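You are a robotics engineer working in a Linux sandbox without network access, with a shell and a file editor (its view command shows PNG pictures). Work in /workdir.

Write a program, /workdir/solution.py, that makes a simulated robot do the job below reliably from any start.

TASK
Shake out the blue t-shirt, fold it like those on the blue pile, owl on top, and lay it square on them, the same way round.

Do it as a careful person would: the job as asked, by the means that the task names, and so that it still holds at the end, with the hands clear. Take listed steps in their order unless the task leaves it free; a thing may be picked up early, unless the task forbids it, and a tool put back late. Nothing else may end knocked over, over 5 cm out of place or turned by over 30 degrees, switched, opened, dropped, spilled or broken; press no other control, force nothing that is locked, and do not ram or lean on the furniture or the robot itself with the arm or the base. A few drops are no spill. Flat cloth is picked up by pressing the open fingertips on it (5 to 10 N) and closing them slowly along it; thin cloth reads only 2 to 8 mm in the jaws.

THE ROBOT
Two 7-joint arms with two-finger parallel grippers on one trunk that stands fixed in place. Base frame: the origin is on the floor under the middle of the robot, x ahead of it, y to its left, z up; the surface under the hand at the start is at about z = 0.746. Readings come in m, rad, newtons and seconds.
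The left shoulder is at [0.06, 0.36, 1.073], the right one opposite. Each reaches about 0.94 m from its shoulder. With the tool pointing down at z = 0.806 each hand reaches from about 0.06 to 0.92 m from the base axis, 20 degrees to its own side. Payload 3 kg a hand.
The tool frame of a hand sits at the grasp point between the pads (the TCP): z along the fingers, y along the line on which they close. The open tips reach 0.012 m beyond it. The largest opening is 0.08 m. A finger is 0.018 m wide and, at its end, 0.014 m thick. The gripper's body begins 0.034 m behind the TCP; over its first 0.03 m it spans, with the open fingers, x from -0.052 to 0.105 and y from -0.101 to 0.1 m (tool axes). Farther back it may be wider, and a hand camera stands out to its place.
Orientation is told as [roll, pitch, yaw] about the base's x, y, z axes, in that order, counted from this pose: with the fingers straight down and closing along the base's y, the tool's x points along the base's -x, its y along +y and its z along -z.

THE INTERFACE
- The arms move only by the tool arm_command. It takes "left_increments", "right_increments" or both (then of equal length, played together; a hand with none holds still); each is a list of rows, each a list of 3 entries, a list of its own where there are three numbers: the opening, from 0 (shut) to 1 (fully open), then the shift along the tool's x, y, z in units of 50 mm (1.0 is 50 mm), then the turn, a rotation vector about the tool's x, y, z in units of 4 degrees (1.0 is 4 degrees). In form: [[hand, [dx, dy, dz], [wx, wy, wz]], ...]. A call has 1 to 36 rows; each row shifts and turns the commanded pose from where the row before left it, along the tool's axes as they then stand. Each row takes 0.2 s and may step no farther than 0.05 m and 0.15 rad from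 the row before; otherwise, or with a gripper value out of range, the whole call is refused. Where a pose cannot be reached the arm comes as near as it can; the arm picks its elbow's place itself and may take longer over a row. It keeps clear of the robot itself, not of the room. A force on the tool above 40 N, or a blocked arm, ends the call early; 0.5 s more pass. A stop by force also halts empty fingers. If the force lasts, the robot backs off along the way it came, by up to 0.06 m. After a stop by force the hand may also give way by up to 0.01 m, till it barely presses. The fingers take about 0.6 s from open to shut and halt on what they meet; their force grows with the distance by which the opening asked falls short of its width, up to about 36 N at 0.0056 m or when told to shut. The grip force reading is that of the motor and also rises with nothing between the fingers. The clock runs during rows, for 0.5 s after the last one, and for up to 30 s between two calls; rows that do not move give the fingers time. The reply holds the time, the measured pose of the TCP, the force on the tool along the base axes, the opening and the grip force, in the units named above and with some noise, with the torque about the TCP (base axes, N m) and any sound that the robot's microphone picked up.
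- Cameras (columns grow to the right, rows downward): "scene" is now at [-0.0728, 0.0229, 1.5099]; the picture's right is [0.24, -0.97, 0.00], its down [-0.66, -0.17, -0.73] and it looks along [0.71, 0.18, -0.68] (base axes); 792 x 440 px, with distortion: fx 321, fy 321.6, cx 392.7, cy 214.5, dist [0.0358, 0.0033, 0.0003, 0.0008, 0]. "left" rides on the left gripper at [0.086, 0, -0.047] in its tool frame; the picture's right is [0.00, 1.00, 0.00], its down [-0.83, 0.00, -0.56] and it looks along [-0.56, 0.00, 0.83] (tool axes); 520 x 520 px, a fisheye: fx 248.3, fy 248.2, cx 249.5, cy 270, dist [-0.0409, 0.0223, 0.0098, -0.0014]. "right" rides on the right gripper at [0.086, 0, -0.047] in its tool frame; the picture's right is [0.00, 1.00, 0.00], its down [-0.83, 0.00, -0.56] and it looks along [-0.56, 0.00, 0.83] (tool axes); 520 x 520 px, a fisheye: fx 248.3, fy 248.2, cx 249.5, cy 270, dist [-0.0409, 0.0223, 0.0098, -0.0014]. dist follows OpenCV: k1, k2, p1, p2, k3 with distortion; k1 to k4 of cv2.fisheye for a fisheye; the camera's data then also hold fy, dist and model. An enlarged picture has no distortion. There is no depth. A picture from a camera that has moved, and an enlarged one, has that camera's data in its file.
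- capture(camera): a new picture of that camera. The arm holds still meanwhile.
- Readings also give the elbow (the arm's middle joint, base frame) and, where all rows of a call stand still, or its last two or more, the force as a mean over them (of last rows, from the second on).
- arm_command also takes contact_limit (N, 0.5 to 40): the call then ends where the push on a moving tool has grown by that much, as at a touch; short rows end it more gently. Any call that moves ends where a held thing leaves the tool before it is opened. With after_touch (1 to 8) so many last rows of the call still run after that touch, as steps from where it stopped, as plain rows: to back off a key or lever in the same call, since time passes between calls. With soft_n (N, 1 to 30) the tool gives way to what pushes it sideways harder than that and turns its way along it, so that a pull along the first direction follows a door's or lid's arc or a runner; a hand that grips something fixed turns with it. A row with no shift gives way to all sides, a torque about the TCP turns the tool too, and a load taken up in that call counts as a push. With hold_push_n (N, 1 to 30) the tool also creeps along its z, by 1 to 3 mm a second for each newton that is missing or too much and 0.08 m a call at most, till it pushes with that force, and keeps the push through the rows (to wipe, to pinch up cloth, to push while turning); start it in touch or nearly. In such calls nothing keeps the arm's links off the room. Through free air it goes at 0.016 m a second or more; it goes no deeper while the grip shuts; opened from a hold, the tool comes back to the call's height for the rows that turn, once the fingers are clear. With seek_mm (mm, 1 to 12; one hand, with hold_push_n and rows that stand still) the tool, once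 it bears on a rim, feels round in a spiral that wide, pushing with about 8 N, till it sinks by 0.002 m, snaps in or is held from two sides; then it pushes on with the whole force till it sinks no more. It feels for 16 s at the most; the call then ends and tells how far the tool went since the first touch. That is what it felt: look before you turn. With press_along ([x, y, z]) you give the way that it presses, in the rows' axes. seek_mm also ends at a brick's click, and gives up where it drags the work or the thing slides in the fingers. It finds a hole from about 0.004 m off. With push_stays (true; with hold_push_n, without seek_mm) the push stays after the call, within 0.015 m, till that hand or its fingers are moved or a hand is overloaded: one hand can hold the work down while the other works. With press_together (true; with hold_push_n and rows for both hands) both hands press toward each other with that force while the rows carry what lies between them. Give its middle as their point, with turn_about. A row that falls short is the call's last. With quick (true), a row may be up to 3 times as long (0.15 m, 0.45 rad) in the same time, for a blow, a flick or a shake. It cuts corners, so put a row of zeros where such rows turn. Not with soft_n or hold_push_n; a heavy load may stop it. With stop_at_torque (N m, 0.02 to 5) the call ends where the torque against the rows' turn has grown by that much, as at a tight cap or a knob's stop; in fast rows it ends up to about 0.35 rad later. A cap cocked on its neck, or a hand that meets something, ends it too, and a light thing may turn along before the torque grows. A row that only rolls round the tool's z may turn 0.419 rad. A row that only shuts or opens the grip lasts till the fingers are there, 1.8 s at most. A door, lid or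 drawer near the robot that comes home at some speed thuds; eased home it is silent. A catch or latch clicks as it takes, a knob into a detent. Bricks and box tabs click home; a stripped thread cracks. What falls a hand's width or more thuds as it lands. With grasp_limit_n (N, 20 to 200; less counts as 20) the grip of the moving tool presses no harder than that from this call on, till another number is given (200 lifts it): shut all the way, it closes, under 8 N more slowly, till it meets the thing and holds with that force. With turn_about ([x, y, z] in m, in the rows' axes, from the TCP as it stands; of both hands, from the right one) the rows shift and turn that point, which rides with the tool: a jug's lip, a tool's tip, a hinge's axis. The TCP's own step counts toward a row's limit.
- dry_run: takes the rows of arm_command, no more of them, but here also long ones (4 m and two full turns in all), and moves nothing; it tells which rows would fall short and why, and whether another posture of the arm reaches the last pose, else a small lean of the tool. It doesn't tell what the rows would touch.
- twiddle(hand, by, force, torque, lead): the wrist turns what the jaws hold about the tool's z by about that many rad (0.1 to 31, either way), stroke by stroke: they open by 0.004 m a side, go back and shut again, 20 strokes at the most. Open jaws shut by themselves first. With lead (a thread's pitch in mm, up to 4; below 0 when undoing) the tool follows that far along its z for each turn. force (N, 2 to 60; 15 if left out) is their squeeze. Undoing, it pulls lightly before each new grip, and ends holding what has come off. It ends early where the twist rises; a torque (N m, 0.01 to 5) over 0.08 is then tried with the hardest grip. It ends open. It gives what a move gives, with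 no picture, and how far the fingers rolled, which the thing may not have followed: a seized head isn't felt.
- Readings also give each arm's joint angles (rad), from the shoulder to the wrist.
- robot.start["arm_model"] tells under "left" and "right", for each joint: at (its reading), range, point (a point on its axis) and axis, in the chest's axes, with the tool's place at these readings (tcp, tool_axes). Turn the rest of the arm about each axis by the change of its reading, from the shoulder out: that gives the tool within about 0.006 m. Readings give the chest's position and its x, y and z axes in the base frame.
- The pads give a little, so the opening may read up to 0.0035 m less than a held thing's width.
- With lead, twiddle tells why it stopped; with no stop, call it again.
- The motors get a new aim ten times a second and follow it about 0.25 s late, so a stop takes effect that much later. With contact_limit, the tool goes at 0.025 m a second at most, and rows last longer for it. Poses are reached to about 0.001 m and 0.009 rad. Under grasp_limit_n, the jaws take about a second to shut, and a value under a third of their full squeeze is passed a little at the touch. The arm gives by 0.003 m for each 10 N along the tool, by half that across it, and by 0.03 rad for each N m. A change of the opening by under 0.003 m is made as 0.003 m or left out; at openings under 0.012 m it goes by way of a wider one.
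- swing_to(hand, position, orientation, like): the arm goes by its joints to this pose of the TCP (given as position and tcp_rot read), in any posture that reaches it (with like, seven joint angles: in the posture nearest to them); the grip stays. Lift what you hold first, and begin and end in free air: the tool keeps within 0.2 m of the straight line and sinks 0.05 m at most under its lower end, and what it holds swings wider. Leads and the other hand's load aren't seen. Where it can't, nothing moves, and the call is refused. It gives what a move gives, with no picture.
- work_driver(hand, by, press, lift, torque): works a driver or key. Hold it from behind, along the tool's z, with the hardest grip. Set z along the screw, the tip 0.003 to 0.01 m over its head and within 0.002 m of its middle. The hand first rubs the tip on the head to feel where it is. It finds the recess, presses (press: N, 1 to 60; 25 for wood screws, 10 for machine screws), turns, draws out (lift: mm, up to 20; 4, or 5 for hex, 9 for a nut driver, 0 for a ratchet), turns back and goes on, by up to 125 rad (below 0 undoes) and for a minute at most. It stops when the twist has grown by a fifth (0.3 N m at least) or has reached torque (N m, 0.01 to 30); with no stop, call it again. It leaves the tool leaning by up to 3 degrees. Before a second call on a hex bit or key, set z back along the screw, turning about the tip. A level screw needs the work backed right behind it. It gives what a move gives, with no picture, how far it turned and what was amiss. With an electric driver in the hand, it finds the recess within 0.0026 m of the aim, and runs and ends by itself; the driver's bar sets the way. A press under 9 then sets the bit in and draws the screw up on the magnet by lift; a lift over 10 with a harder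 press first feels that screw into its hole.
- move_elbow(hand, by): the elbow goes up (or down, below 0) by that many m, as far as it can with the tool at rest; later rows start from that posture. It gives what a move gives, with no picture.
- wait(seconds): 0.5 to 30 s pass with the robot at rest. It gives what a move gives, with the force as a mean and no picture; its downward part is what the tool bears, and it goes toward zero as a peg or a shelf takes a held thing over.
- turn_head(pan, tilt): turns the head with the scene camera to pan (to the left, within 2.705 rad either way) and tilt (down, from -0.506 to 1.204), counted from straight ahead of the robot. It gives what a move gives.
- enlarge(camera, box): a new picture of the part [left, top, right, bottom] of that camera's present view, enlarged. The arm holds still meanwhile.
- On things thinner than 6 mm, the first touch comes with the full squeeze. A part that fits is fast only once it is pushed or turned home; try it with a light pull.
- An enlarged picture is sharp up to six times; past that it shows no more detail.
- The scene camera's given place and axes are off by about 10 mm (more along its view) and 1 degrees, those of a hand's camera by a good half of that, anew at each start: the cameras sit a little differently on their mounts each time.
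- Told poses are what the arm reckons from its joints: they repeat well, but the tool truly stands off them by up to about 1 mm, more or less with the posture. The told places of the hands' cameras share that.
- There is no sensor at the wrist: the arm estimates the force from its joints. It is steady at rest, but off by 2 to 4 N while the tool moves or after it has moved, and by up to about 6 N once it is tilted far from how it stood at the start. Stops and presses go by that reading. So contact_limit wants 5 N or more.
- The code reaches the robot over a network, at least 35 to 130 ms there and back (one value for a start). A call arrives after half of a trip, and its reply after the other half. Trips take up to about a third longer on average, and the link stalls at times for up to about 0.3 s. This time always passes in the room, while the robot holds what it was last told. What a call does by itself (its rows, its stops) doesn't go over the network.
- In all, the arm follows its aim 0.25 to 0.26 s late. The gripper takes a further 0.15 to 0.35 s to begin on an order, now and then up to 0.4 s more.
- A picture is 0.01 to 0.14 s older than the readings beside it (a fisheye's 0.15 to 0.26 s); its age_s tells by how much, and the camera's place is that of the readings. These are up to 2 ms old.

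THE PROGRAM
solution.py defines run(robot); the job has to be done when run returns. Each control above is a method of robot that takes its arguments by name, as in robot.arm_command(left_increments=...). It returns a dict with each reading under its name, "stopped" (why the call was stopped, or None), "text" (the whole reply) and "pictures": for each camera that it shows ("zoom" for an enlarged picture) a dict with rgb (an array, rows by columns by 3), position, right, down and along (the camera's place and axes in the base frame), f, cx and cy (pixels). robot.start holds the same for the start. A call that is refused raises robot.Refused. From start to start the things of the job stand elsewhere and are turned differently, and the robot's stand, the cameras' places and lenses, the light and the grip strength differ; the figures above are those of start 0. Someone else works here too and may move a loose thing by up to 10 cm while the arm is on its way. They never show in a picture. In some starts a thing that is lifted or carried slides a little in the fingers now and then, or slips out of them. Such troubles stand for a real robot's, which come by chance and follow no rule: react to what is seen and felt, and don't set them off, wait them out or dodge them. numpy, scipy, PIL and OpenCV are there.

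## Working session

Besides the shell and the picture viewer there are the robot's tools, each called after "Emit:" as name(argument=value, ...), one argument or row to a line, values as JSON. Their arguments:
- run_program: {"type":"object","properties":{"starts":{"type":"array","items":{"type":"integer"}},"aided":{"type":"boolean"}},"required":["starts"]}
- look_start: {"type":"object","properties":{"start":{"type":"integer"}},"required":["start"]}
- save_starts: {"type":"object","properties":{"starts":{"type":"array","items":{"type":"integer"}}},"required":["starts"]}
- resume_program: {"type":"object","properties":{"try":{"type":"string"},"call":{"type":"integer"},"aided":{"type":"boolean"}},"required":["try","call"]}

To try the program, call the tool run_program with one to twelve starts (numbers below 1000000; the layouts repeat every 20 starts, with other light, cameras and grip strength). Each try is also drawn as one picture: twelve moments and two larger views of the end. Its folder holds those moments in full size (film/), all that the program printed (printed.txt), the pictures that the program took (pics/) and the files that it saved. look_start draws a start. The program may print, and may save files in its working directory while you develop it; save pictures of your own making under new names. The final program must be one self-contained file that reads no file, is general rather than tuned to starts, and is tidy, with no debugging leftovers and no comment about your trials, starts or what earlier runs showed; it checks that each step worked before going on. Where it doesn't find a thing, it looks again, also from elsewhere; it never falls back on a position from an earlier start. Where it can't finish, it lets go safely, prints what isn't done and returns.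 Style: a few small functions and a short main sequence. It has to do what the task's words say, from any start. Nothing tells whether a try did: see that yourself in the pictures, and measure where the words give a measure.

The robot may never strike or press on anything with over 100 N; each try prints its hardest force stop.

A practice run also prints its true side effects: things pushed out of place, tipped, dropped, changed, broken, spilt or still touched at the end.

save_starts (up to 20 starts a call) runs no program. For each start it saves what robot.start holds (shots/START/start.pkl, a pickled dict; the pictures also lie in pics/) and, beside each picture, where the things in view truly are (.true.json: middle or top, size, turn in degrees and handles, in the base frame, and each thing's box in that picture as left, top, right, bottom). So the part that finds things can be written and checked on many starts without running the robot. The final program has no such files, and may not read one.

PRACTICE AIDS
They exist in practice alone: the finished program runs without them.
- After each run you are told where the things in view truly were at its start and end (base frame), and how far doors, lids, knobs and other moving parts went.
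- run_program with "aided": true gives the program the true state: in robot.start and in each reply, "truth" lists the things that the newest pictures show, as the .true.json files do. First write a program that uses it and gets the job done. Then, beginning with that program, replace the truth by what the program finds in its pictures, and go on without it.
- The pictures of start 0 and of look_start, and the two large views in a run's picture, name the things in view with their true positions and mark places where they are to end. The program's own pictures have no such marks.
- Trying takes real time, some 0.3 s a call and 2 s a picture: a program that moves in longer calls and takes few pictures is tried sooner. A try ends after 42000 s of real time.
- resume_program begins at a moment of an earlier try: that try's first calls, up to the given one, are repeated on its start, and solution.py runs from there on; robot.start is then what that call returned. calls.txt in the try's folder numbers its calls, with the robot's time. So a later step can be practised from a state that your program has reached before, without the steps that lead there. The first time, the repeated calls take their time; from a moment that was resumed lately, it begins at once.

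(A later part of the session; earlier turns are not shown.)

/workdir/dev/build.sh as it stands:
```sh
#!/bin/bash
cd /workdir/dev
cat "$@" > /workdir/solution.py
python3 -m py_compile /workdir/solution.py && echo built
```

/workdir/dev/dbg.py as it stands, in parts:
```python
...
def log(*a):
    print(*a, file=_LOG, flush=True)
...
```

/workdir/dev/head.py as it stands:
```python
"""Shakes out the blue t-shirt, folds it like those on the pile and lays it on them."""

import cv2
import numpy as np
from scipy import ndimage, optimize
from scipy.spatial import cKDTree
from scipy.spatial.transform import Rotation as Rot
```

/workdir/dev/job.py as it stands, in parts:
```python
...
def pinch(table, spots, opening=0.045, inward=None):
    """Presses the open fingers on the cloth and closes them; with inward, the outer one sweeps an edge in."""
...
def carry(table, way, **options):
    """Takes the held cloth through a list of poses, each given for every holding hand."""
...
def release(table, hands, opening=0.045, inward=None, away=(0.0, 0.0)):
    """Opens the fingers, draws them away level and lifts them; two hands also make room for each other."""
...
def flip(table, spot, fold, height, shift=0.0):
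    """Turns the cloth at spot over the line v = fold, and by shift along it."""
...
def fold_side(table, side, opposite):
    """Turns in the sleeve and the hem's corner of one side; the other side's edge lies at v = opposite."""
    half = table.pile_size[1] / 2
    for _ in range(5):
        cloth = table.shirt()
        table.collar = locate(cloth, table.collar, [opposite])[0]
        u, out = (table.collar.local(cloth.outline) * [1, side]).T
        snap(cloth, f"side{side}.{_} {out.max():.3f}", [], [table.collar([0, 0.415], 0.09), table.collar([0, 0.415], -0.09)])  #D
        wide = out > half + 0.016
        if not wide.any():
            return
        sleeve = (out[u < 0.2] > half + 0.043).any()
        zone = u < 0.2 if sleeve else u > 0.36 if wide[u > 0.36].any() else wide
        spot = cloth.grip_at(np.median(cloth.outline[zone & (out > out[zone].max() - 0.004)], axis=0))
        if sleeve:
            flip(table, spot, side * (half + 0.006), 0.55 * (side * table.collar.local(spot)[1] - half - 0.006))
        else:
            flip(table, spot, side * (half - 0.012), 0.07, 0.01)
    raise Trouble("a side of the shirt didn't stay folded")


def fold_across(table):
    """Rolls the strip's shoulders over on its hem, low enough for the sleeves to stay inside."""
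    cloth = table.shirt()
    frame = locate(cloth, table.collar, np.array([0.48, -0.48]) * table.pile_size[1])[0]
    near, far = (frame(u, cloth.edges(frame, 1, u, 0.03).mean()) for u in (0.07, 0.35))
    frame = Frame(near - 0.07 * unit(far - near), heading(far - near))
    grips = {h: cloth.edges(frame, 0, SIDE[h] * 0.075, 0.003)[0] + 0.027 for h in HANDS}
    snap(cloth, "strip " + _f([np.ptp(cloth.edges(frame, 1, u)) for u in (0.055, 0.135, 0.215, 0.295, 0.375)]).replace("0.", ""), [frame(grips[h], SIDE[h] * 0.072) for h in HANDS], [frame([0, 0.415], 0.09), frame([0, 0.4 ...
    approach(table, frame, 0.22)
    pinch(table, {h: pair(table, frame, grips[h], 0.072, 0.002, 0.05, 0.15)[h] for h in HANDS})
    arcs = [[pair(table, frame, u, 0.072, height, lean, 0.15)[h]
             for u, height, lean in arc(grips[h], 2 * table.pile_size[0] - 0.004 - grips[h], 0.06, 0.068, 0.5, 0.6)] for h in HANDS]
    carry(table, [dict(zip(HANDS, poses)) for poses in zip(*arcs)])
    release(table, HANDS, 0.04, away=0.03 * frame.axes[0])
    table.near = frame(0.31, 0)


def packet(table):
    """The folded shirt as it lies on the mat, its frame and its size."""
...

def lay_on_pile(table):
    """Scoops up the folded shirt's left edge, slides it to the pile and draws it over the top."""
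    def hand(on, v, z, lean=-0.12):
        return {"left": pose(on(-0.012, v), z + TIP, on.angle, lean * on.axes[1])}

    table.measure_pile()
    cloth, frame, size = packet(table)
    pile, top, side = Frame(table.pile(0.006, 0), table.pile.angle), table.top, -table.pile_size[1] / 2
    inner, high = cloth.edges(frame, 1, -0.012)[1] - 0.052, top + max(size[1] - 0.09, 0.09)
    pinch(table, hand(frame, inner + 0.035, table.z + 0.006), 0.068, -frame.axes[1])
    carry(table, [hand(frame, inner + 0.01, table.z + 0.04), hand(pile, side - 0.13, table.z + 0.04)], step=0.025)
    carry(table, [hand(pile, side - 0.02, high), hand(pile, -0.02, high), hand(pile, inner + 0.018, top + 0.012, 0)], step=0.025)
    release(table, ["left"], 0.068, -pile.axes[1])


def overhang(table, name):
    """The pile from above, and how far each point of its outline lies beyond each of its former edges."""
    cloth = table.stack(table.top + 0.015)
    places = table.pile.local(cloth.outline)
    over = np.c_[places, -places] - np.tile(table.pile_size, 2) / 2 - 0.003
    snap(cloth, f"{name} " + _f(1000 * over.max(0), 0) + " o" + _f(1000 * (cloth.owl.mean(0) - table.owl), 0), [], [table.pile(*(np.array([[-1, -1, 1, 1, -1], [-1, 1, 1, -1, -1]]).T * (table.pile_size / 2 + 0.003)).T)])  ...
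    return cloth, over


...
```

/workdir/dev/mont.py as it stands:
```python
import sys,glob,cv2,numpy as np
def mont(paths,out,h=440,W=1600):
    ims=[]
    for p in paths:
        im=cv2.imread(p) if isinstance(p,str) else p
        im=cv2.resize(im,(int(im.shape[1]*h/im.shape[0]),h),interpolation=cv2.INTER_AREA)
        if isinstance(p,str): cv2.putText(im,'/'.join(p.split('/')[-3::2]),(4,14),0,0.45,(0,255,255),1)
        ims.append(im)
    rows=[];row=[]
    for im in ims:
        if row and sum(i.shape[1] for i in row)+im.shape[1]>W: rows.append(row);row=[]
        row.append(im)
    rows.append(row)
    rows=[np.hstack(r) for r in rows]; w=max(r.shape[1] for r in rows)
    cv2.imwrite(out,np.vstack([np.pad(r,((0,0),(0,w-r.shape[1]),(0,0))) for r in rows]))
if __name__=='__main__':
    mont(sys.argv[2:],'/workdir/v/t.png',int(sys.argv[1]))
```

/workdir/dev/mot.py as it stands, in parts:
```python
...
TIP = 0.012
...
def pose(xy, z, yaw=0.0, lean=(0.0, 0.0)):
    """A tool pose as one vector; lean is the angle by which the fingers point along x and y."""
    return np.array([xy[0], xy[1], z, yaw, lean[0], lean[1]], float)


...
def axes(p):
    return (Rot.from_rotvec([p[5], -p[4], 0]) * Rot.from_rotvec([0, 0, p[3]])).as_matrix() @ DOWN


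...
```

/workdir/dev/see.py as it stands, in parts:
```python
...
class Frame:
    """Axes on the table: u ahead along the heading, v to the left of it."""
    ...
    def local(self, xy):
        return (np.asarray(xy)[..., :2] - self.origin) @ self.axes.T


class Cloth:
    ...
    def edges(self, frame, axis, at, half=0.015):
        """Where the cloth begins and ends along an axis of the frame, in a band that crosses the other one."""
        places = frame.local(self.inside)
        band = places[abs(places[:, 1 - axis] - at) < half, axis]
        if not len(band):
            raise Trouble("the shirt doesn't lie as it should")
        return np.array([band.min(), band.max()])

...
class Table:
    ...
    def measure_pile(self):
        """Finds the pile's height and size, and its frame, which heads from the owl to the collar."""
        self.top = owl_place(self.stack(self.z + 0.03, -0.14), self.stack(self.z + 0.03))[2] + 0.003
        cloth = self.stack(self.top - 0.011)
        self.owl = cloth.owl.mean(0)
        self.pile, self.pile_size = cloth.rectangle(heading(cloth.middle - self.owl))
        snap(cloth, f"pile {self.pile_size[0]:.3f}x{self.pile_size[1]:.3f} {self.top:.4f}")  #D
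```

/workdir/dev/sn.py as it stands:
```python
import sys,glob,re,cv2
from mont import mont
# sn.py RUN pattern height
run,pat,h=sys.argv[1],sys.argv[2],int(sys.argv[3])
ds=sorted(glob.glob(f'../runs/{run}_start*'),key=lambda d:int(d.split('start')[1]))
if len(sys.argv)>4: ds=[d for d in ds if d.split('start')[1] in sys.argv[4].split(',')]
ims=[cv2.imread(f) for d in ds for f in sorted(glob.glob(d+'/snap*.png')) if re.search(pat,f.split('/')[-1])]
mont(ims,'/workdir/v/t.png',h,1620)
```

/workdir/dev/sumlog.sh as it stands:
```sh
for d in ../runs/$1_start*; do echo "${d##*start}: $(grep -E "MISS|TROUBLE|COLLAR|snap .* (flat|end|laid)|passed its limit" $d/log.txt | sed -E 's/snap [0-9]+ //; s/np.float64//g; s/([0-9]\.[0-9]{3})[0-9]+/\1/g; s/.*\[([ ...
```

```bash
cd /workdir/dev && python3 - <<'EOF'
s=open('job.py').read()
s=s.replace('''    half = table.pile_size[1] / 2
    for _ in range(5):
''','''    half = table.pile_size[1] / 2
    crease = half + (0.006 if side > 0 else 0.001)
    for _ in range(5):
''')
s=s.replace("flip(table, spot, side * (half + 0.006), 0.55 * (side * table.collar.local(spot)[1] - half - 0.006))","flip(table, spot, side * crease, 0.55 * (side * table.collar.local(spot)[1] - crease))")
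s=s.replace("SIDE[h] * 0.075, 0.003","SIDE[h] * 0.074, 0.003").replace("0.072","0.071")
old=s[s.index("def lay_on_pile"):s.index("def overhang")]
new='''def lay_on_pile(table):
    """Scoops up the folded shirt's left edge, slides it to the pile and draws it over the top."""
    def hand(on, v, z, lean=-0.12):
        return {"left": pose(on(u, v), z + TIP, on.angle, lean * on.axes[1])}

    table.measure_pile()
    cloth, frame, size = packet(table)
    pile, top, side = Frame(table.pile(0.006, 0), table.pile.angle + 0.025), table.top, -table.pile_size[1] / 2
    u, high = 0.102 - size[0] / 2, top + max(size[1] - 0.09, 0.09)
    log("GRIP", u)  #D
    inner = cloth.edges(frame, 1, u)[1] - 0.052
    pinch(table, hand(frame, inner + 0.035, table.z + 0.006), 0.068, -frame.axes[1])
    carry(table, [hand(frame, inner + 0.01, table.z + 0.04), hand(pile, side - 0.13, table.z + 0.04)], step=0.025)
    carry(table, [hand(pile, side - 0.02, high), hand(pile, -0.02, high), hand(pile, inner + 0.018, top + 0.012, 0)], step=0.025)
    release(table, ["left"], 0.068, -pile.axes[1])


'''
s=s.replace(old,new)
open('job.py','w').write(s)
EOF
diff job.py job_048.py | cut -c1-200; ./build.sh head.py mot.py vis.py see.py unf.py dbg.py job.py
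```

```text
197d196
<     crease = half + (0.006 if side > 0 else 0.001)
210c209
<             flip(table, spot, side * crease, 0.55 * (side * table.collar.local(spot)[1] - crease))
---
>             flip(table, spot, side * (half + 0.006), 0.55 * (side * table.collar.local(spot)[1] - half - 0.006))
222,223c221,222
<     grips = {h: cloth.edges(frame, 0, SIDE[h] * 0.074, 0.003)[0] + 0.027 for h in HANDS}
<     snap(cloth, "strip " + _f([np.ptp(cloth.edges(frame, 1, u)) for u in (0.055, 0.135, 0.215, 0.295, 0.375)]).replace("0.", ""), [frame(grips[h], SIDE[h] * 0.071) for h in HANDS], [frame([0, 0.415]
---
>     grips = {h: cloth.edges(frame, 0, SIDE[h] * 0.075, 0.003)[0] + 0.027 for h in HANDS}
>     snap(cloth, "strip " + _f([np.ptp(cloth.edges(frame, 1, u)) for u in (0.055, 0.135, 0.215, 0.295, 0.375)]).replace("0.", ""), [frame(grips[h], SIDE[h] * 0.072) for h in HANDS], [frame([0, 0.415]
225,226c224,225
<     pinch(table, {h: pair(table, frame, grips[h], 0.071, 0.002, 0.05, 0.15)[h] for h in HANDS})
<     arcs = [[pair(table, frame, u, 0.071, height, lean, 0.15)[h]
---
>     pinch(table, {h: pair(table, frame, grips[h], 0.072, 0.002, 0.05, 0.15)[h] for h in HANDS})
>     arcs = [[pair(table, frame, u, 0.072, height, lean, 0.15)[h]
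284c283
<         return {"left": pose(on(u, v), z + TIP, on.angle, lean * on.axes[1])}
---
>         return {"left": pose(on(-0.012, v), z + TIP, on.angle, lean * on.axes[1])}
288,291c287,288
<     pile, top, side = Frame(table.pile(0.006, 0), table.pile.angle + 0.025), table.top, -table.pile_size[1] / 2
<     u, high = 0.102 - size[0] / 2, top + max(size[1] - 0.09, 0.09)
<     log("GRIP", u)  #D
<     inner = cloth.edges(frame, 1, u)[1] - 0.052
---
>     pile, top, side = Frame(table.pile(0.006, 0), table.pile.angle), table.top, -table.pile_size[1] / 2
>     inner, high = cloth.edges(frame, 1, -0.012)[1] - 0.052, top + max(size[1] - 0.09, 0.09)
built
```

Emit:
run_program(
  starts=[180,181,183,184,185,186,187,188,189,194,196,197],
)

```text
start 180: the program ran to its end; ended at 363 s after 167 calls; force stops 0; side effects: none; picture: runs/049_start180/film.png
truly, at the start (base frame, m): blue t-shirt middle [0.692, 0.244, 0.774], its own corners (two of the hem, then the upper outer ends) [[0.616, 0.222, 0.743], [0.684, 0.246, 0.743], [0.762, 0.159, 0.743], [0.621, 0.306, 0.743]], the middle of its top edge [0.779, 0.24, 0.747], 20% lying open; purple album page middle [0.524, -0.055, 0.756], turned -90.0 degrees; blue album page middle [0.612, -0.055, 0.756], turned -90.0 degrees; spacer strip middle [0.662, -0.15, 0.755], turned -90.0 degrees; spacer strip middle [0.662, -0.2, 0.755], turned -90.0 degrees; album back cover middle [0.552, -0.25, 0.767], turned -90.0 degrees; yellow album page middle [0.7, -0.055, 0.756], turned -90.0 degrees; spacer strip middle [0.662, -0.25, 0.755], turned -90.0 degrees
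truly, at the end (base frame, m): blue t-shirt middle [0.414, 0.875, 0.796], its own corners (two of the hem, then the upper outer ends) [[0.498, 0.945, 0.789], [0.48, 0.826, 0.79], [0.441, 0.841, 0.79], [0.441, 0.884, 0.797]], the middle of its top edge [0.529, 0.871, 0.785], 29% lying open; folded blue t-shirt middle [0.419, 0.87, 0.773], turned -89.0 degrees; folded blue t-shirt middle [0.429, 0.874, 0.752], turned -91.0 degrees; yellow napkin middle [0.662, 0.833, 0.766], its own corners [[0.688, 0.93, 0.768], [0.655, 0.828, 0.742], [0.716, 0.734, 0.742], [0.728, 0.899, 0.742]], 29% lying open; album back cover middle [0.552, -0.25, 0.767], turned -90.0 degrees; spacer strip middle [0.662, -0.25, 0.755], turned -90.0 degrees; spacer strip middle [0.662, -0.2, 0.755], turned -90.0 degrees; purple album page middle [0.524, -0.055, 0.756], turned -90.0 degrees; spacer strip middle [0.662, -0.15, 0.755], turned -90.0 degrees

start 181: the program ran to its end; ended at 325 s after 155 calls; force stops 0; side effects: none; picture: runs/049_start181/film.png
truly, at the start (base frame, m): blue t-shirt middle [0.709, 0.25, 0.774], its own corners (two of the hem, then the upper outer ends) [[0.632, 0.228, 0.743], [0.701, 0.252, 0.743], [0.779, 0.164, 0.743], [0.638, 0.313, 0.743]], the middle of its top edge [0.796, 0.246, 0.747], 20% lying open; purple album page middle [0.524, -0.055, 0.756], turned -90.0 degrees; blue album page middle [0.612, -0.055, 0.756], turned -90.0 degrees; spacer strip middle [0.662, -0.15, 0.755], turned -90.0 degrees; yellow album page middle [0.7, -0.055, 0.756], turned -90.0 degrees; album back cover middle [0.552, -0.25, 0.767], turned -90.0 degrees; spacer strip middle [0.662, -0.2, 0.755], turned -90.0 degrees; spacer strip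 middle [0.662, -0.25, 0.755], turned -90.0 degrees
truly, at the end (base frame, m): blue t-shirt middle [0.403, 0.877, 0.796], its own corners (two of the hem, then the upper outer ends) [[0.461, 0.952, 0.791], [0.458, 0.832, 0.795], [0.459, 0.855, 0.793], [0.432, 0.859, 0.799]], the middle of its top edge [0.503, 0.869, 0.785], 29% lying open; folded blue t-shirt middle [0.419, 0.87, 0.773], turned -89.0 degrees; folded blue t-shirt middle [0.429, 0.875, 0.752], turned -91.0 degrees; yellow napkin middle [0.662, 0.834, 0.766], its own corners [[0.687, 0.93, 0.768], [0.654, 0.829, 0.742], [0.716, 0.734, 0.742], [0.728, 0.9, 0.742]], 29% lying open; album back cover middle [0.552, -0.25, 0.767], turned -90.0 degrees; spacer strip middle [0.662, -0.25, 0.755], turned -90.0 degrees; spacer strip middle [0.662, -0.2, 0.755], turned -90.0 degrees; purple album page middle [0.524, -0.055, 0.756], turned -90.0 degrees; spacer strip middle [0.662, -0.15, 0.755], turned -90.0 degrees

start 183: the program ran to its end; ended at 323 s after 146 calls; force stops 0; side effects: none; picture: runs/049_start183/film.png
truly, at the start (base frame, m): blue t-shirt middle [0.691, -0.021, 0.774], its own corners (two of the hem, then the upper outer ends) [[0.613, -0.037, 0.743], [0.683, -0.018, 0.743], [0.754, -0.111, 0.743], [0.625, 0.047, 0.743]], the middle of its top edge [0.777, -0.031, 0.747], 20% lying open; purple album page middle [0.574, -0.305, 0.756], turned -90.0 degrees; blue album page middle [0.662, -0.305, 0.756], turned -90.0 degrees; yellow album page middle [0.75, -0.305, 0.756], turned -90.0 degrees; spacer strip middle [0.712, -0.4, 0.755], turned -90.0 degrees; album back cover middle [0.602, -0.5, 0.767], turned -90.0 degrees; spacer strip middle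 [0.712, -0.45, 0.755], turned -90.0 degrees
truly, at the end (base frame, m): blue t-shirt middle [0.462, 0.625, 0.797], its own corners (two of the hem, then the upper outer ends) [[0.533, 0.688, 0.789], [0.531, 0.567, 0.791], [0.491, 0.615, 0.791], [0.478, 0.627, 0.799]], the middle of its top edge [0.575, 0.63, 0.785], 26% lying open; folded blue t-shirt middle [0.469, 0.624, 0.773], turned -89.0 degrees; folded blue t-shirt middle [0.479, 0.628, 0.752], turned -92.0 degrees; yellow napkin middle [0.712, 0.584, 0.766], its own corners [[0.737, 0.68, 0.768], [0.704, 0.579, 0.742], [0.766, 0.484, 0.742], [0.778, 0.65, 0.742]], 29% lying open; purple album page middle [0.574, -0.305, 0.756], turned -90.0 degrees; album back cover middle [0.602, -0.5, 0.767], turned -90.0 degrees; blue album page middle [0.662, -0.305, 0.756], turned -90.0 degrees; spacer strip middle [0.712, -0.4, 0.755], turned -90.0 degrees; spacer strip middle [0.712, -0.45, 0.755], turned -90.0 degrees; spacer strip middle [0.712, -0.5, 0.755], turned -90.0 degrees; yellow album page middle [0.75, -0.305, 0.756], turned -90.0 degrees

start 184: the program ran to its end; ended at 394 s after 179 calls; force stops 0; side effects: none; picture: runs/049_start184/film.png
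truly, at the start (base frame, m): blue t-shirt middle [0.684, 0.168, 0.774], its own corners (two of the hem, then the upper outer ends) [[0.613, 0.134, 0.743], [0.677, 0.169, 0.743], [0.767, 0.095, 0.743], [0.605, 0.219, 0.743]], the middle of its top edge [0.771, 0.178, 0.747], 20% lying open; blue album page middle [0.612, -0.155, 0.756], turned -90.0 degrees; purple album page middle [0.524, -0.155, 0.756], turned -90.0 degrees; spacer strip middle [0.662, -0.25, 0.755], turned -90.0 degrees; yellow album page middle [0.7, -0.155, 0.756], turned -90.0 degrees; spacer strip middle [0.662, -0.3, 0.755], turned -90.0 degrees; spacer strip middle [0.662, -0.35, 0.755], turned -90.0 degrees; album back cover middle [0.552, -0.35, 0.767], turned -90.0 degrees; album leaflet middle [0.913, -0.35, 0.873], turned -90.0 degrees
truly, at the end (base frame, m): blue t-shirt middle [0.416, 0.779, 0.795], its own corners (two of the hem, then the upper outer ends) [[0.481, 0.811, 0.792], [0.512, 0.737, 0.79], [0.437, 0.785, 0.789], [0.434, 0.759, 0.8]], the middle of its top edge [0.528, 0.782, 0.785], 28% lying open; folded blue t-shirt middle [0.419, 0.776, 0.773], turned -90.0 degrees; folded blue t-shirt middle [0.429, 0.779, 0.752], turned -92.0 degrees; yellow napkin middle [0.662, 0.733, 0.766], its own corners [[0.688, 0.83, 0.768], [0.655, 0.728, 0.742], [0.716, 0.634, 0.742], [0.728, 0.799, 0.742]], 29% lying open; album back cover middle [0.552, -0.35, 0.767], turned -90.0 degrees; purple album page middle [0.524, -0.155, 0.756], turned -90.0 degrees; spacer strip middle [0.662, -0.35, 0.755], turned -90.0 degrees; spacer strip middle [0.662, -0.3, 0.755], turned -90.0 degrees; spacer strip middle [0.662, -0.25, 0.755], turned -90.0 degrees; blue album page middle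 [0.612, -0.155, 0.756], turned -90.0 degrees; yellow album page middle [0.7, -0.155, 0.756], turned -90.0 degrees

start 185: the program ran to its end; ended at 310 s after 150 calls; force stops 0; side effects: none; picture: runs/049_start185/film.png
truly, at the start (base frame, m): blue t-shirt middle [0.683, 0.06, 0.774], its own corners (two of the hem, then the upper outer ends) [[0.604, 0.054, 0.743], [0.676, 0.064, 0.743], [0.735, -0.037, 0.743], [0.626, 0.136, 0.743]], the middle of its top edge [0.767, 0.04, 0.747], 21% lying open; blue album page middle [0.612, -0.255, 0.756], turned -90.0 degrees; yellow album page middle [0.7, -0.255, 0.756], turned -90.0 degrees; spacer strip middle [0.662, -0.35, 0.755], turned -90.0 degrees; purple album page middle [0.524, -0.255, 0.756], turned -90.0 degrees; spacer strip middle [0.662, -0.4, 0.755], turned -90.0 degrees; spacer strip middle [0.662, -0.45, 0.755], turned -90.0 degrees; album back cover middle [0.552, -0.45, 0.767], turned -90.0 degrees; yellow napkin middle [0.662, 0.633, 0.766], its own corners [[0.688, 0.73, 0.768], [0.655, 0.628, 0.742], [0.716, 0.534, 0.742], [0.728, 0.699, 0.742]], 29% lying open; album leaflet middle [0.913, -0.45, 0.873], turned -90.0 degrees
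truly, at the end (base frame, m): blue t-shirt middle [0.406, 0.668, 0.797], its own corners (two of the hem, then the upper outer ends) [[0.487, 0.702, 0.79], [0.459, 0.658, 0.792], [0.432, 0.667, 0.8], [0.426, 0.619, 0.798]], the middle of its top edge [0.522, 0.671, 0.785], 28% lying open; folded blue t-shirt middle [0.419, 0.67, 0.773], turned -89.0 degrees; folded blue t-shirt middle [0.429, 0.674, 0.752], turned -91.0 degrees; yellow napkin middle [0.662, 0.633, 0.766], its own corners [[0.688, 0.73, 0.768], [0.655, 0.628, 0.742], [0.716, 0.534, 0.742], [0.728, 0.699, 0.742]], 29% lying open; purple album page middle [0.524, -0.255, 0.756], turned -90.0 degrees; album back cover middle [0.552, -0.45, 0.767], turned -90.0 degrees; blue album page middle [0.612, -0.255, 0.756], turned -90.0 degrees; spacer strip middle [0.662, -0.35, 0.755], turned -90.0 degrees; spacer strip middle [0.662, -0.4, 0.755], turned -90.0 degrees; spacer strip middle [0.662, -0.45, 0.755], turned -90.0 degrees; yellow album page middle [0.7, -0.255, 0.756], turned -90.0 degrees

start 186: the program ran to its end; ended at 358 s after 160 calls; force stops 0; side effects: none; picture: runs/049_start186/film.png
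truly, at the start (base frame, m): blue t-shirt middle [0.728, 0.149, 0.774], its own corners (two of the hem, then the upper outer ends) [[0.649, 0.153, 0.743], [0.722, 0.154, 0.743], [0.767, 0.046, 0.743], [0.682, 0.232, 0.743]], the middle of its top edge [0.809, 0.118, 0.747], 21% lying open; purple album page middle [0.524, -0.155, 0.756], turned -90.0 degrees; blue album page middle [0.612, -0.155, 0.756], turned -90.0 degrees; yellow album page middle [0.7, -0.155, 0.756], turned -90.0 degrees; spacer strip middle [0.662, -0.25, 0.755], turned -90.0 degrees; spacer strip middle [0.662, -0.3, 0.755], turned -90.0 degrees; album back cover middle [0.552, -0.35, 0.767], turned -90.0 degrees; spacer strip middle [0.662, -0.35, 0.755], turned -90.0 degrees
truly, at the end (base frame, m): blue t-shirt middle [0.417, 0.753, 0.791], its own corners (two of the hem, then the upper outer ends) [[0.505, 0.82, 0.79], [0.479, 0.712, 0.794], [0.489, 0.723, 0.796], [0.421, 0.762, 0.801]], the middle of its top edge [0.528, 0.764, 0.785], 29% lying open; folded blue t-shirt middle [0.423, 0.787, 0.773], turned -93.0 degrees; folded blue t-shirt middle [0.43, 0.782, 0.752], turned -92.0 degrees; yellow napkin middle [0.662, 0.734, 0.766], its own corners [[0.687, 0.83, 0.768], [0.654, 0.729, 0.742], [0.716, 0.634, 0.742], [0.728, 0.8, 0.742]], 29% lying open; album back cover middle [0.552, -0.35, 0.767], turned -90.0 degrees
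Not done: squaring the shirt up (the shirt doesn't lie square on the pile).

start 187: the program ran to its end; ended at 318 s after 147 calls; force stops 0; side effects: none; picture: runs/049_start187/film.png
truly, at the start (base frame, m): blue t-shirt middle [0.676, 0.015, 0.774], its own corners (two of the hem, then the upper outer ends) [[0.597, 0.012, 0.743], [0.669, 0.019, 0.743], [0.724, -0.084, 0.743], [0.622, 0.093, 0.743]], the middle of its top edge [0.76, -0.009, 0.747], 20% lying open; blue album page middle [0.612, -0.305, 0.756], turned -90.0 degrees; yellow album page middle [0.7, -0.305, 0.756], turned -90.0 degrees; purple album page middle [0.524, -0.305, 0.756], turned -90.0 degrees; spacer strip middle [0.662, -0.4, 0.755], turned -90.0 degrees; spacer strip middle [0.662, -0.45, 0.755], turned -90.0 degrees; spacer strip middle [0.662, -0.5, 0.755], turned -90.0 degrees; album back cover middle [0.552, -0.5, 0.767], turned -90.0 degrees; album leaflet middle [0.913, -0.5, 0.873], turned -90.0 degrees
truly, at the end (base frame, m): blue t-shirt middle [0.415, 0.63, 0.796], its own corners (two of the hem, then the upper outer ends) [[0.515, 0.699, 0.795], [0.462, 0.61, 0.798], [0.473, 0.639, 0.794], [0.425, 0.653, 0.792]], the middle of its top edge [0.519, 0.634, 0.785], 27% lying open; folded blue t-shirt middle [0.419, 0.626, 0.773], turned -89.0 degrees; folded blue t-shirt middle [0.429, 0.629, 0.752], turned -92.0 degrees; yellow napkin middle [0.662, 0.583, 0.766], its own corners [[0.688, 0.68, 0.768], [0.655, 0.578, 0.742], [0.716, 0.484, 0.742], [0.728, 0.649, 0.742]], 29% lying open; purple album page middle [0.524, -0.305, 0.756], turned -90.0 degrees; album back cover middle [0.552, -0.5, 0.767], turned -90.0 degrees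; blue album page middle [0.612, -0.305, 0.756], turned -90.0 degrees; spacer strip middle [0.662, -0.4, 0.755], turned -90.0 degrees; spacer strip middle [0.662, -0.45, 0.755], turned -90.0 degrees; spacer strip middle [0.662, -0.5, 0.755], turned -90.0 degrees; yellow album page middle [0.7, -0.305, 0.756], turned -90.0 degrees

start 188: the program ran to its end; ended at 335 s after 155 calls; force stops 0; side effects: none; picture: runs/049_start188/film.png
truly, at the start (base frame, m): blue t-shirt middle [0.668, 0.06, 0.774], its own corners (two of the hem, then the upper outer ends) [[0.589, 0.053, 0.743], [0.661, 0.063, 0.743], [0.719, -0.038, 0.743], [0.611, 0.135, 0.743]], the middle of its top edge [0.752, 0.039, 0.747], 21% lying open; blue album page middle [0.612, -0.255, 0.756], turned -90.0 degrees; purple album page middle [0.524, -0.255, 0.756], turned -90.0 degrees; spacer strip middle [0.662, -0.35, 0.755], turned -90.0 degrees; yellow album page middle [0.7, -0.255, 0.756], turned -90.0 degrees; spacer strip middle [0.662, -0.4, 0.755], turned -90.0 degrees; spacer strip middle [0.662, -0.45, 0.755], turned -90.0 degrees; album back cover middle [0.552, -0.45, 0.767], turned -90.0 degrees; album leaflet middle [0.913, -0.45, 0.873], turned -90.0 degrees
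truly, at the end (base frame, m): blue t-shirt middle [0.411, 0.652, 0.789], its own corners (two of the hem, then the upper outer ends) [[0.489, 0.715, 0.789], [0.466, 0.579, 0.77], [0.414, 0.578, 0.779], [0.425, 0.631, 0.797]], the middle of its top edge [0.525, 0.662, 0.785], 30% lying open; folded blue t-shirt middle [0.417, 0.694, 0.773], turned -92.0 degrees; yellow napkin middle [0.662, 0.634, 0.766], its own corners [[0.687, 0.73, 0.768], [0.654, 0.629, 0.742], [0.716, 0.534, 0.742], [0.728, 0.7, 0.742]], 29% lying open; purple album page middle [0.524, -0.255, 0.756], turned -90.0 degrees; album back cover middle [0.552, -0.45, 0.767], turned -90.0 degrees
Not done: squaring the shirt up (the shirt doesn't lie square on the pile).

start 189: the program ran to its end; ended at 347 s after 154 calls; force stops 0; side effects: none; picture: runs/049_start189/film.png
truly, at the start (base frame, m): blue t-shirt middle [0.676, 0.074, 0.774], its own corners (two of the hem, then the upper outer ends) [[0.597, 0.077, 0.743], [0.67, 0.078, 0.743], [0.715, -0.029, 0.743], [0.629, 0.156, 0.743]], the middle of its top edge [0.757, 0.043, 0.747], 20% lying open; purple album page middle [0.524, -0.255, 0.756], turned -90.0 degrees; blue album page middle [0.612, -0.255, 0.756], turned -90.0 degrees; yellow album page middle [0.7, -0.255, 0.756], turned -90.0 degrees; spacer strip middle [0.662, -0.35, 0.755], turned -90.0 degrees; spacer strip middle [0.662, -0.4, 0.755], turned -90.0 degrees; album back cover middle [0.552, -0.45, 0.767], turned -90.0 degrees
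truly, at the end (base frame, m): blue t-shirt middle [0.409, 0.672, 0.796], its own corners (two of the hem, then the upper outer ends) [[0.478, 0.702, 0.795], [0.456, 0.638, 0.793], [0.416, 0.642, 0.792], [0.431, 0.684, 0.793]], the middle of its top edge [0.525, 0.683, 0.787], 28% lying open; folded blue t-shirt middle [0.419, 0.674, 0.773], turned -89.0 degrees; folded blue t-shirt middle [0.429, 0.678, 0.752], turned -92.0 degrees; yellow napkin middle [0.662, 0.633, 0.766], its own corners [[0.688, 0.73, 0.768], [0.655, 0.628, 0.742], [0.716, 0.534, 0.742], [0.728, 0.699, 0.742]], 29% lying open; purple album page middle [0.524, -0.255, 0.756], turned -90.0 degrees; album back cover middle [0.552, -0.45, 0.767], turned -90.0 degrees; blue album page middle [0.612, -0.255, 0.756], turned -90.0 degrees; spacer strip middle [0.662, -0.35, 0.755], turned -90.0 degrees; spacer strip middle [0.662, -0.4, 0.755], turned -90.0 degrees; spacer strip middle [0.662, -0.45, 0.755], turned -90.0 degrees; yellow album page middle [0.7, -0.255, 0.756], turned -90.0 degrees

start 194: the program ran to its end; ended at 361 s after 162 calls; force stops 0; side effects: none; picture: runs/049_start194/film.png
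truly, at the start (base frame, m): blue t-shirt middle [0.669, 0.001, 0.774], its own corners (two of the hem, then the upper outer ends) [[0.592, 0.022, 0.743], [0.664, 0.006, 0.743], [0.684, -0.108, 0.743], [0.642, 0.091, 0.743]], the middle of its top edge [0.741, -0.048, 0.747], 21% lying open; purple album page middle [0.524, -0.305, 0.756], turned -90.0 degrees; blue album page middle [0.612, -0.305, 0.756], turned -90.0 degrees; yellow album page middle [0.7, -0.305, 0.756], turned -90.0 degrees; spacer strip middle [0.662, -0.4, 0.755], turned -90.0 degrees; spacer strip middle [0.662, -0.45, 0.755], turned -90.0 degrees; album back cover middle [0.552, -0.5, 0.767], turned -90.0 degrees; spacer strip middle [0.662, -0.5, 0.755], turned -90.0 degrees
truly, at the end (base frame, m): blue t-shirt middle [0.412, 0.631, 0.796], its own corners (two of the hem, then the upper outer ends) [[0.493, 0.684, 0.789], [0.475, 0.607, 0.793], [0.468, 0.659, 0.795], [0.429, 0.62, 0.801]], the middle of its top edge [0.523, 0.622, 0.787], 28% lying open; folded blue t-shirt middle [0.419, 0.62, 0.773], turned -89.0 degrees; folded blue t-shirt middle [0.429, 0.624, 0.752], turned -91.0 degrees; yellow napkin middle [0.662, 0.583, 0.766], its own corners [[0.688, 0.68, 0.768], [0.655, 0.578, 0.742], [0.716, 0.484, 0.742], [0.728, 0.649, 0.742]], 29% lying open; purple album page middle [0.524, -0.305, 0.756], turned -90.0 degrees; album back cover middle [0.552, -0.5, 0.767], turned -90.0 degrees; blue album page middle [0.612, -0.305, 0.756], turned -90.0 degrees; spacer strip middle [0.662, -0.4, 0.755], turned -90.0 degrees; spacer strip middle [0.662, -0.45, 0.755], turned -90.0 degrees; spacer strip middle [0.662, -0.5, 0.755], turned -90.0 degrees; yellow album page middle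 [0.7, -0.305, 0.756], turned -90.0 degrees

start 196: the program ran to its end; ended at 354 s after 161 calls; force stops 0; side effects: none; picture: runs/049_start196/film.png
truly, at the start (base frame, m): blue t-shirt middle [0.736, 0.172, 0.774], its own corners (two of the hem, then the upper outer ends) [[0.659, 0.193, 0.743], [0.731, 0.178, 0.743], [0.751, 0.063, 0.743], [0.709, 0.263, 0.743]], the middle of its top edge [0.808, 0.124, 0.747], 20% lying open; spacer strip middle [0.662, -0.25, 0.755], turned -90.0 degrees; yellow album page middle [0.7, -0.155, 0.756], turned -90.0 degrees; blue album page middle [0.612, -0.155, 0.756], turned -90.0 degrees; spacer strip middle [0.662, -0.3, 0.755], turned -90.0 degrees; spacer strip middle [0.662, -0.35, 0.755], turned -90.0 degrees; purple album page middle [0.524, -0.155, 0.756], turned -90.0 degrees; album back cover middle [0.552, -0.35, 0.767], turned -90.0 degrees; album leaflet middle [0.913, -0.35, 0.873], turned -90.0 degrees
truly, at the end (base frame, m): blue t-shirt middle [0.409, 0.778, 0.796], its own corners (two of the hem, then the upper outer ends) [[0.445, 0.838, 0.802], [0.458, 0.729, 0.795], [0.432, 0.828, 0.792], [0.435, 0.747, 0.8]], the middle of its top edge [0.524, 0.788, 0.785], 27% lying open; folded blue t-shirt middle [0.418, 0.777, 0.773], turned -90.0 degrees; folded blue t-shirt middle [0.428, 0.781, 0.752], turned -92.0 degrees; yellow napkin middle [0.662, 0.734, 0.766], its own corners [[0.687, 0.83, 0.768], [0.654, 0.729, 0.742], [0.716, 0.634, 0.742], [0.728, 0.8, 0.742]], 29% lying open; album back cover middle [0.552, -0.35, 0.767], turned -90.0 degrees; purple album page middle [0.524, -0.155, 0.756], turned -90.0 degrees; spacer strip middle [0.662, -0.35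, 0.755], turned -90.0 degrees; spacer strip middle [0.662, -0.3, 0.755], turned -90.0 degrees; spacer strip middle [0.662, -0.25, 0.755], turned -90.0 degrees; blue album page middle [0.612, -0.155, 0.756], turned -90.0 degrees; yellow album page middle [0.7, -0.155, 0.756], turned -90.0 degrees

start 197: the program ran to its end; ended at 562 s after 238 calls; force stops 0; side effects: none; picture: runs/049_start197/film.png
truly, at the start (base frame, m): blue t-shirt middle [0.756, 0.151, 0.774], its own corners (two of the hem, then the upper outer ends) [[0.68, 0.175, 0.743], [0.751, 0.157, 0.743], [0.767, 0.041, 0.743], [0.732, 0.242, 0.743]], the middle of its top edge [0.826, 0.1, 0.747], 21% lying open; purple album page middle [0.574, -0.155, 0.756], turned -90.0 degrees; blue album page middle [0.662, -0.155, 0.756], turned -90.0 degrees; spacer strip middle [0.712, -0.25, 0.755], turned -90.0 degrees; album back cover middle [0.602, -0.35, 0.767], turned -90.0 degrees; spacer strip middle [0.712, -0.3, 0.755], turned -90.0 degrees; yellow album page middle [0.75, -0.155, 0.756], turned -90.0 degrees; spacer strip middle [0.712, -0.35, 0.755], turned -90.0 degrees
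truly, at the end (base frame, m): blue t-shirt middle [0.458, 0.769, 0.796], its own corners (two of the hem, then the upper outer ends) [[0.54, 0.805, 0.789], [0.49, 0.777, 0.791], [0.485, 0.761, 0.796], [0.492, 0.704, 0.8]], the middle of its top edge [0.579, 0.776, 0.789], 27% lying open; folded blue t-shirt middle [0.469, 0.774, 0.773], turned -90.0 degrees; folded blue t-shirt middle [0.479, 0.777, 0.752], turned -92.0 degrees; yellow napkin middle [0.712, 0.734, 0.766], its own corners [[0.737, 0.83, 0.768], [0.704, 0.729, 0.742], [0.766, 0.634, 0.742], [0.778, 0.8, 0.742]], 29% lying open; album back cover middle [0.602, -0.35, 0.767], turned -90.0 degrees; purple album page middle [0.574, -0.155, 0.756], turned -90.0 degrees; spacer strip middle [0.712, -0.35, 0.755], turned -90.0 degrees; spacer strip middle [0.712, -0.3, 0.755], turned -90.0 degrees; spacer strip middle [0.712, -0.25, 0.755], turned -90.0 degrees; blue album page middle [0.662, -0.155, 0.756], turned -90.0 degrees
```

```bash
cd /workdir/dev && cp job.py job_049.py; bash sumlog.sh 049; python3 turn.py 049; python3 sn.py 049 'end' 400; grep -h "snap.* pile" ../runs/049*/log.txt | tr '\n' ' '
```

```text
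180: flat 0.005|COLLAR 0.179 [(0.164), (0.159)]|laid 10,2,-5,5 o5|end 8,5,-2,5 o5|
181: flat 0.005|COLLAR 0.178 [(0.163), (0.163)]|laid -6,9,10,2 o14|end -2,9,9,2 o13|
183: flat 0.007|COLLAR 0.177 [(0.156), (0.161)]|laid -1,1,-5,-5 o16|end 0,1,-4,-5 o15|
184: flat 0.005|COLLAR 0.179 [(0.164), (0.137)]|COLLAR 0.179 [(0.167), (0.165)]|laid 5,7,-9,-1 o2|end 5,10,-8,-1 o2|
185: flat 0.004|COLLAR 0.178 [(0.165), (0.163)]|laid -3,-2,4,8 o12|end 0,-2,6,8 o12|
186: flat 0.008|COLLAR 0.178 [(0.166), (0.152)]|laid 3,17,-6,15 o5|laid 6,3,-9,24 o-9|end 5,3,-9,21 o-11|TROUBLE the shirt doesn't lie square on the pile|
187: flat 0.010|COLLAR 0.179 [(0.160), (0.156)]|laid -5,7,-9,-0 o12|end -4,9,-8,1 o13|
188: flat 0.005|COLLAR 0.179 [(0.162), (0.165)]|laid 1,19,-4,15 o4|laid 2,11,-1,21 o-6|end 4,11,-1,22 o-7|TROUBLE the shirt doesn't lie square on the pile|
189: flat 0.005|COLLAR 0.179 [(0.162), (0.161)]|laid -4,3,1,9 o11|end 1,3,1,7 o9|
194: flat 0.006|MISS the fingers didn't catch the cloth|COLLAR 0.178 [(0.159), (0.159)]|laid -6,11,0,2 o15|laid -4,10,0,2 o15|end -3,10,0,4 o15|
196: flat 0.004|COLLAR 0.178 [(0.165), (0.165)]|laid 1,0,-4,0 o12|end 3,3,-4,0 o12|
197: flat 0.018|flat 0.017|flat 0.026|flat 0.007|COLLAR 0.178 [(0.162), (0.162)]|laid 2,-7,2,-4 o3|end 5,-7,3,-5 o2|
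0.102 049 181 0.232 0.188 foldcw   4.5 owl-fold 67 70 -6,9,10,2 15,14
0.102 049 187 0.204 0.188 foldcw   0.5 owl-fold 43 45 -5,7,-9,-0 12,12
0.102 049 183 0.220 0.175 foldcw   3.5 owl-fold 56 57 -1,1,-5,-5 20,16
0.102 049 197 0.227 0.174 foldcw   0.9 owl-fold 63 63 2,-7,2,-4 22,3
0.102 049 184 0.217 0.192 foldcw  -1.0 owl-fold 49 50 5,7,-9,-1 17,2
0.102 049 189 0.225 0.183 foldcw   2.0 owl-fold 60 60 -4,3,1,9 21,11
0.102 049 196 0.222 0.178 foldcw   3.5 owl-fold 54 56 1,0,-4,0 18,12
0.102 049 194 0.219 0.183 foldcw   4.3 owl-fold 55 57 -6,11,0,2 19,15
0.102 049 180 0.222 0.181 foldcw   3.1 owl-fold 56 59 10,2,-5,5 23,5
0.102 049 188 0.221 0.183 foldcw   4.2 owl-fold 53 58 1,19,-4,15 20,4
0.102 049 186 0.217 0.191 foldcw   4.7 owl-fold 48 49 3,17,-6,15 12,5
0.102 049 185 0.228 0.185 foldcw   6.6 owl-fold 59 63 -3,-2,4,8 19,12
snap 1 pile 0.219x0.183 0.7833 snap 15 pile 0.221x0.184 0.7828 snap 1 pile 0.223x0.187 0.7794 snap 14 pile 0.221x0.184 0.7843 snap 1 pile 0.220x0.183 0.7837 snap 13 pile 0.220x0.184 0.7827 snap 1 pile 0.221x0.184 0.7801 snap 16 pile 0.220x0.183 0.7822 snap 1 pile 0.222x0.184 0.7806 snap 13 pile 0.219x0.181 0.7868 snap 1 pile 0.221x0.184 0.7844 snap 14 pile 0.222x0.186 0.7802 snap 1 pile 0.219x0.183 0.7816 snap 13 pile 0.220x0.183 0.7819 snap 1 pile 0.220x0.183 0.7819 snap 13 pile 0.221x0.183 0.7832 snap 1 pile 0.221x0.184 0.7804 snap 14 pile 0.223x0.183 0.7809 snap 1 pile 0.219x0.183 0.7827 snap 14 pile 0.219x0.181 0.7838 snap 1 pile 0.220x0.183 0.7825 snap 15 pile 0.221x0.184 0.7822 snap 1 pile 0.221x0.184 0.7827 snap 23 pile 0.220x0.183 0.7822 
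```

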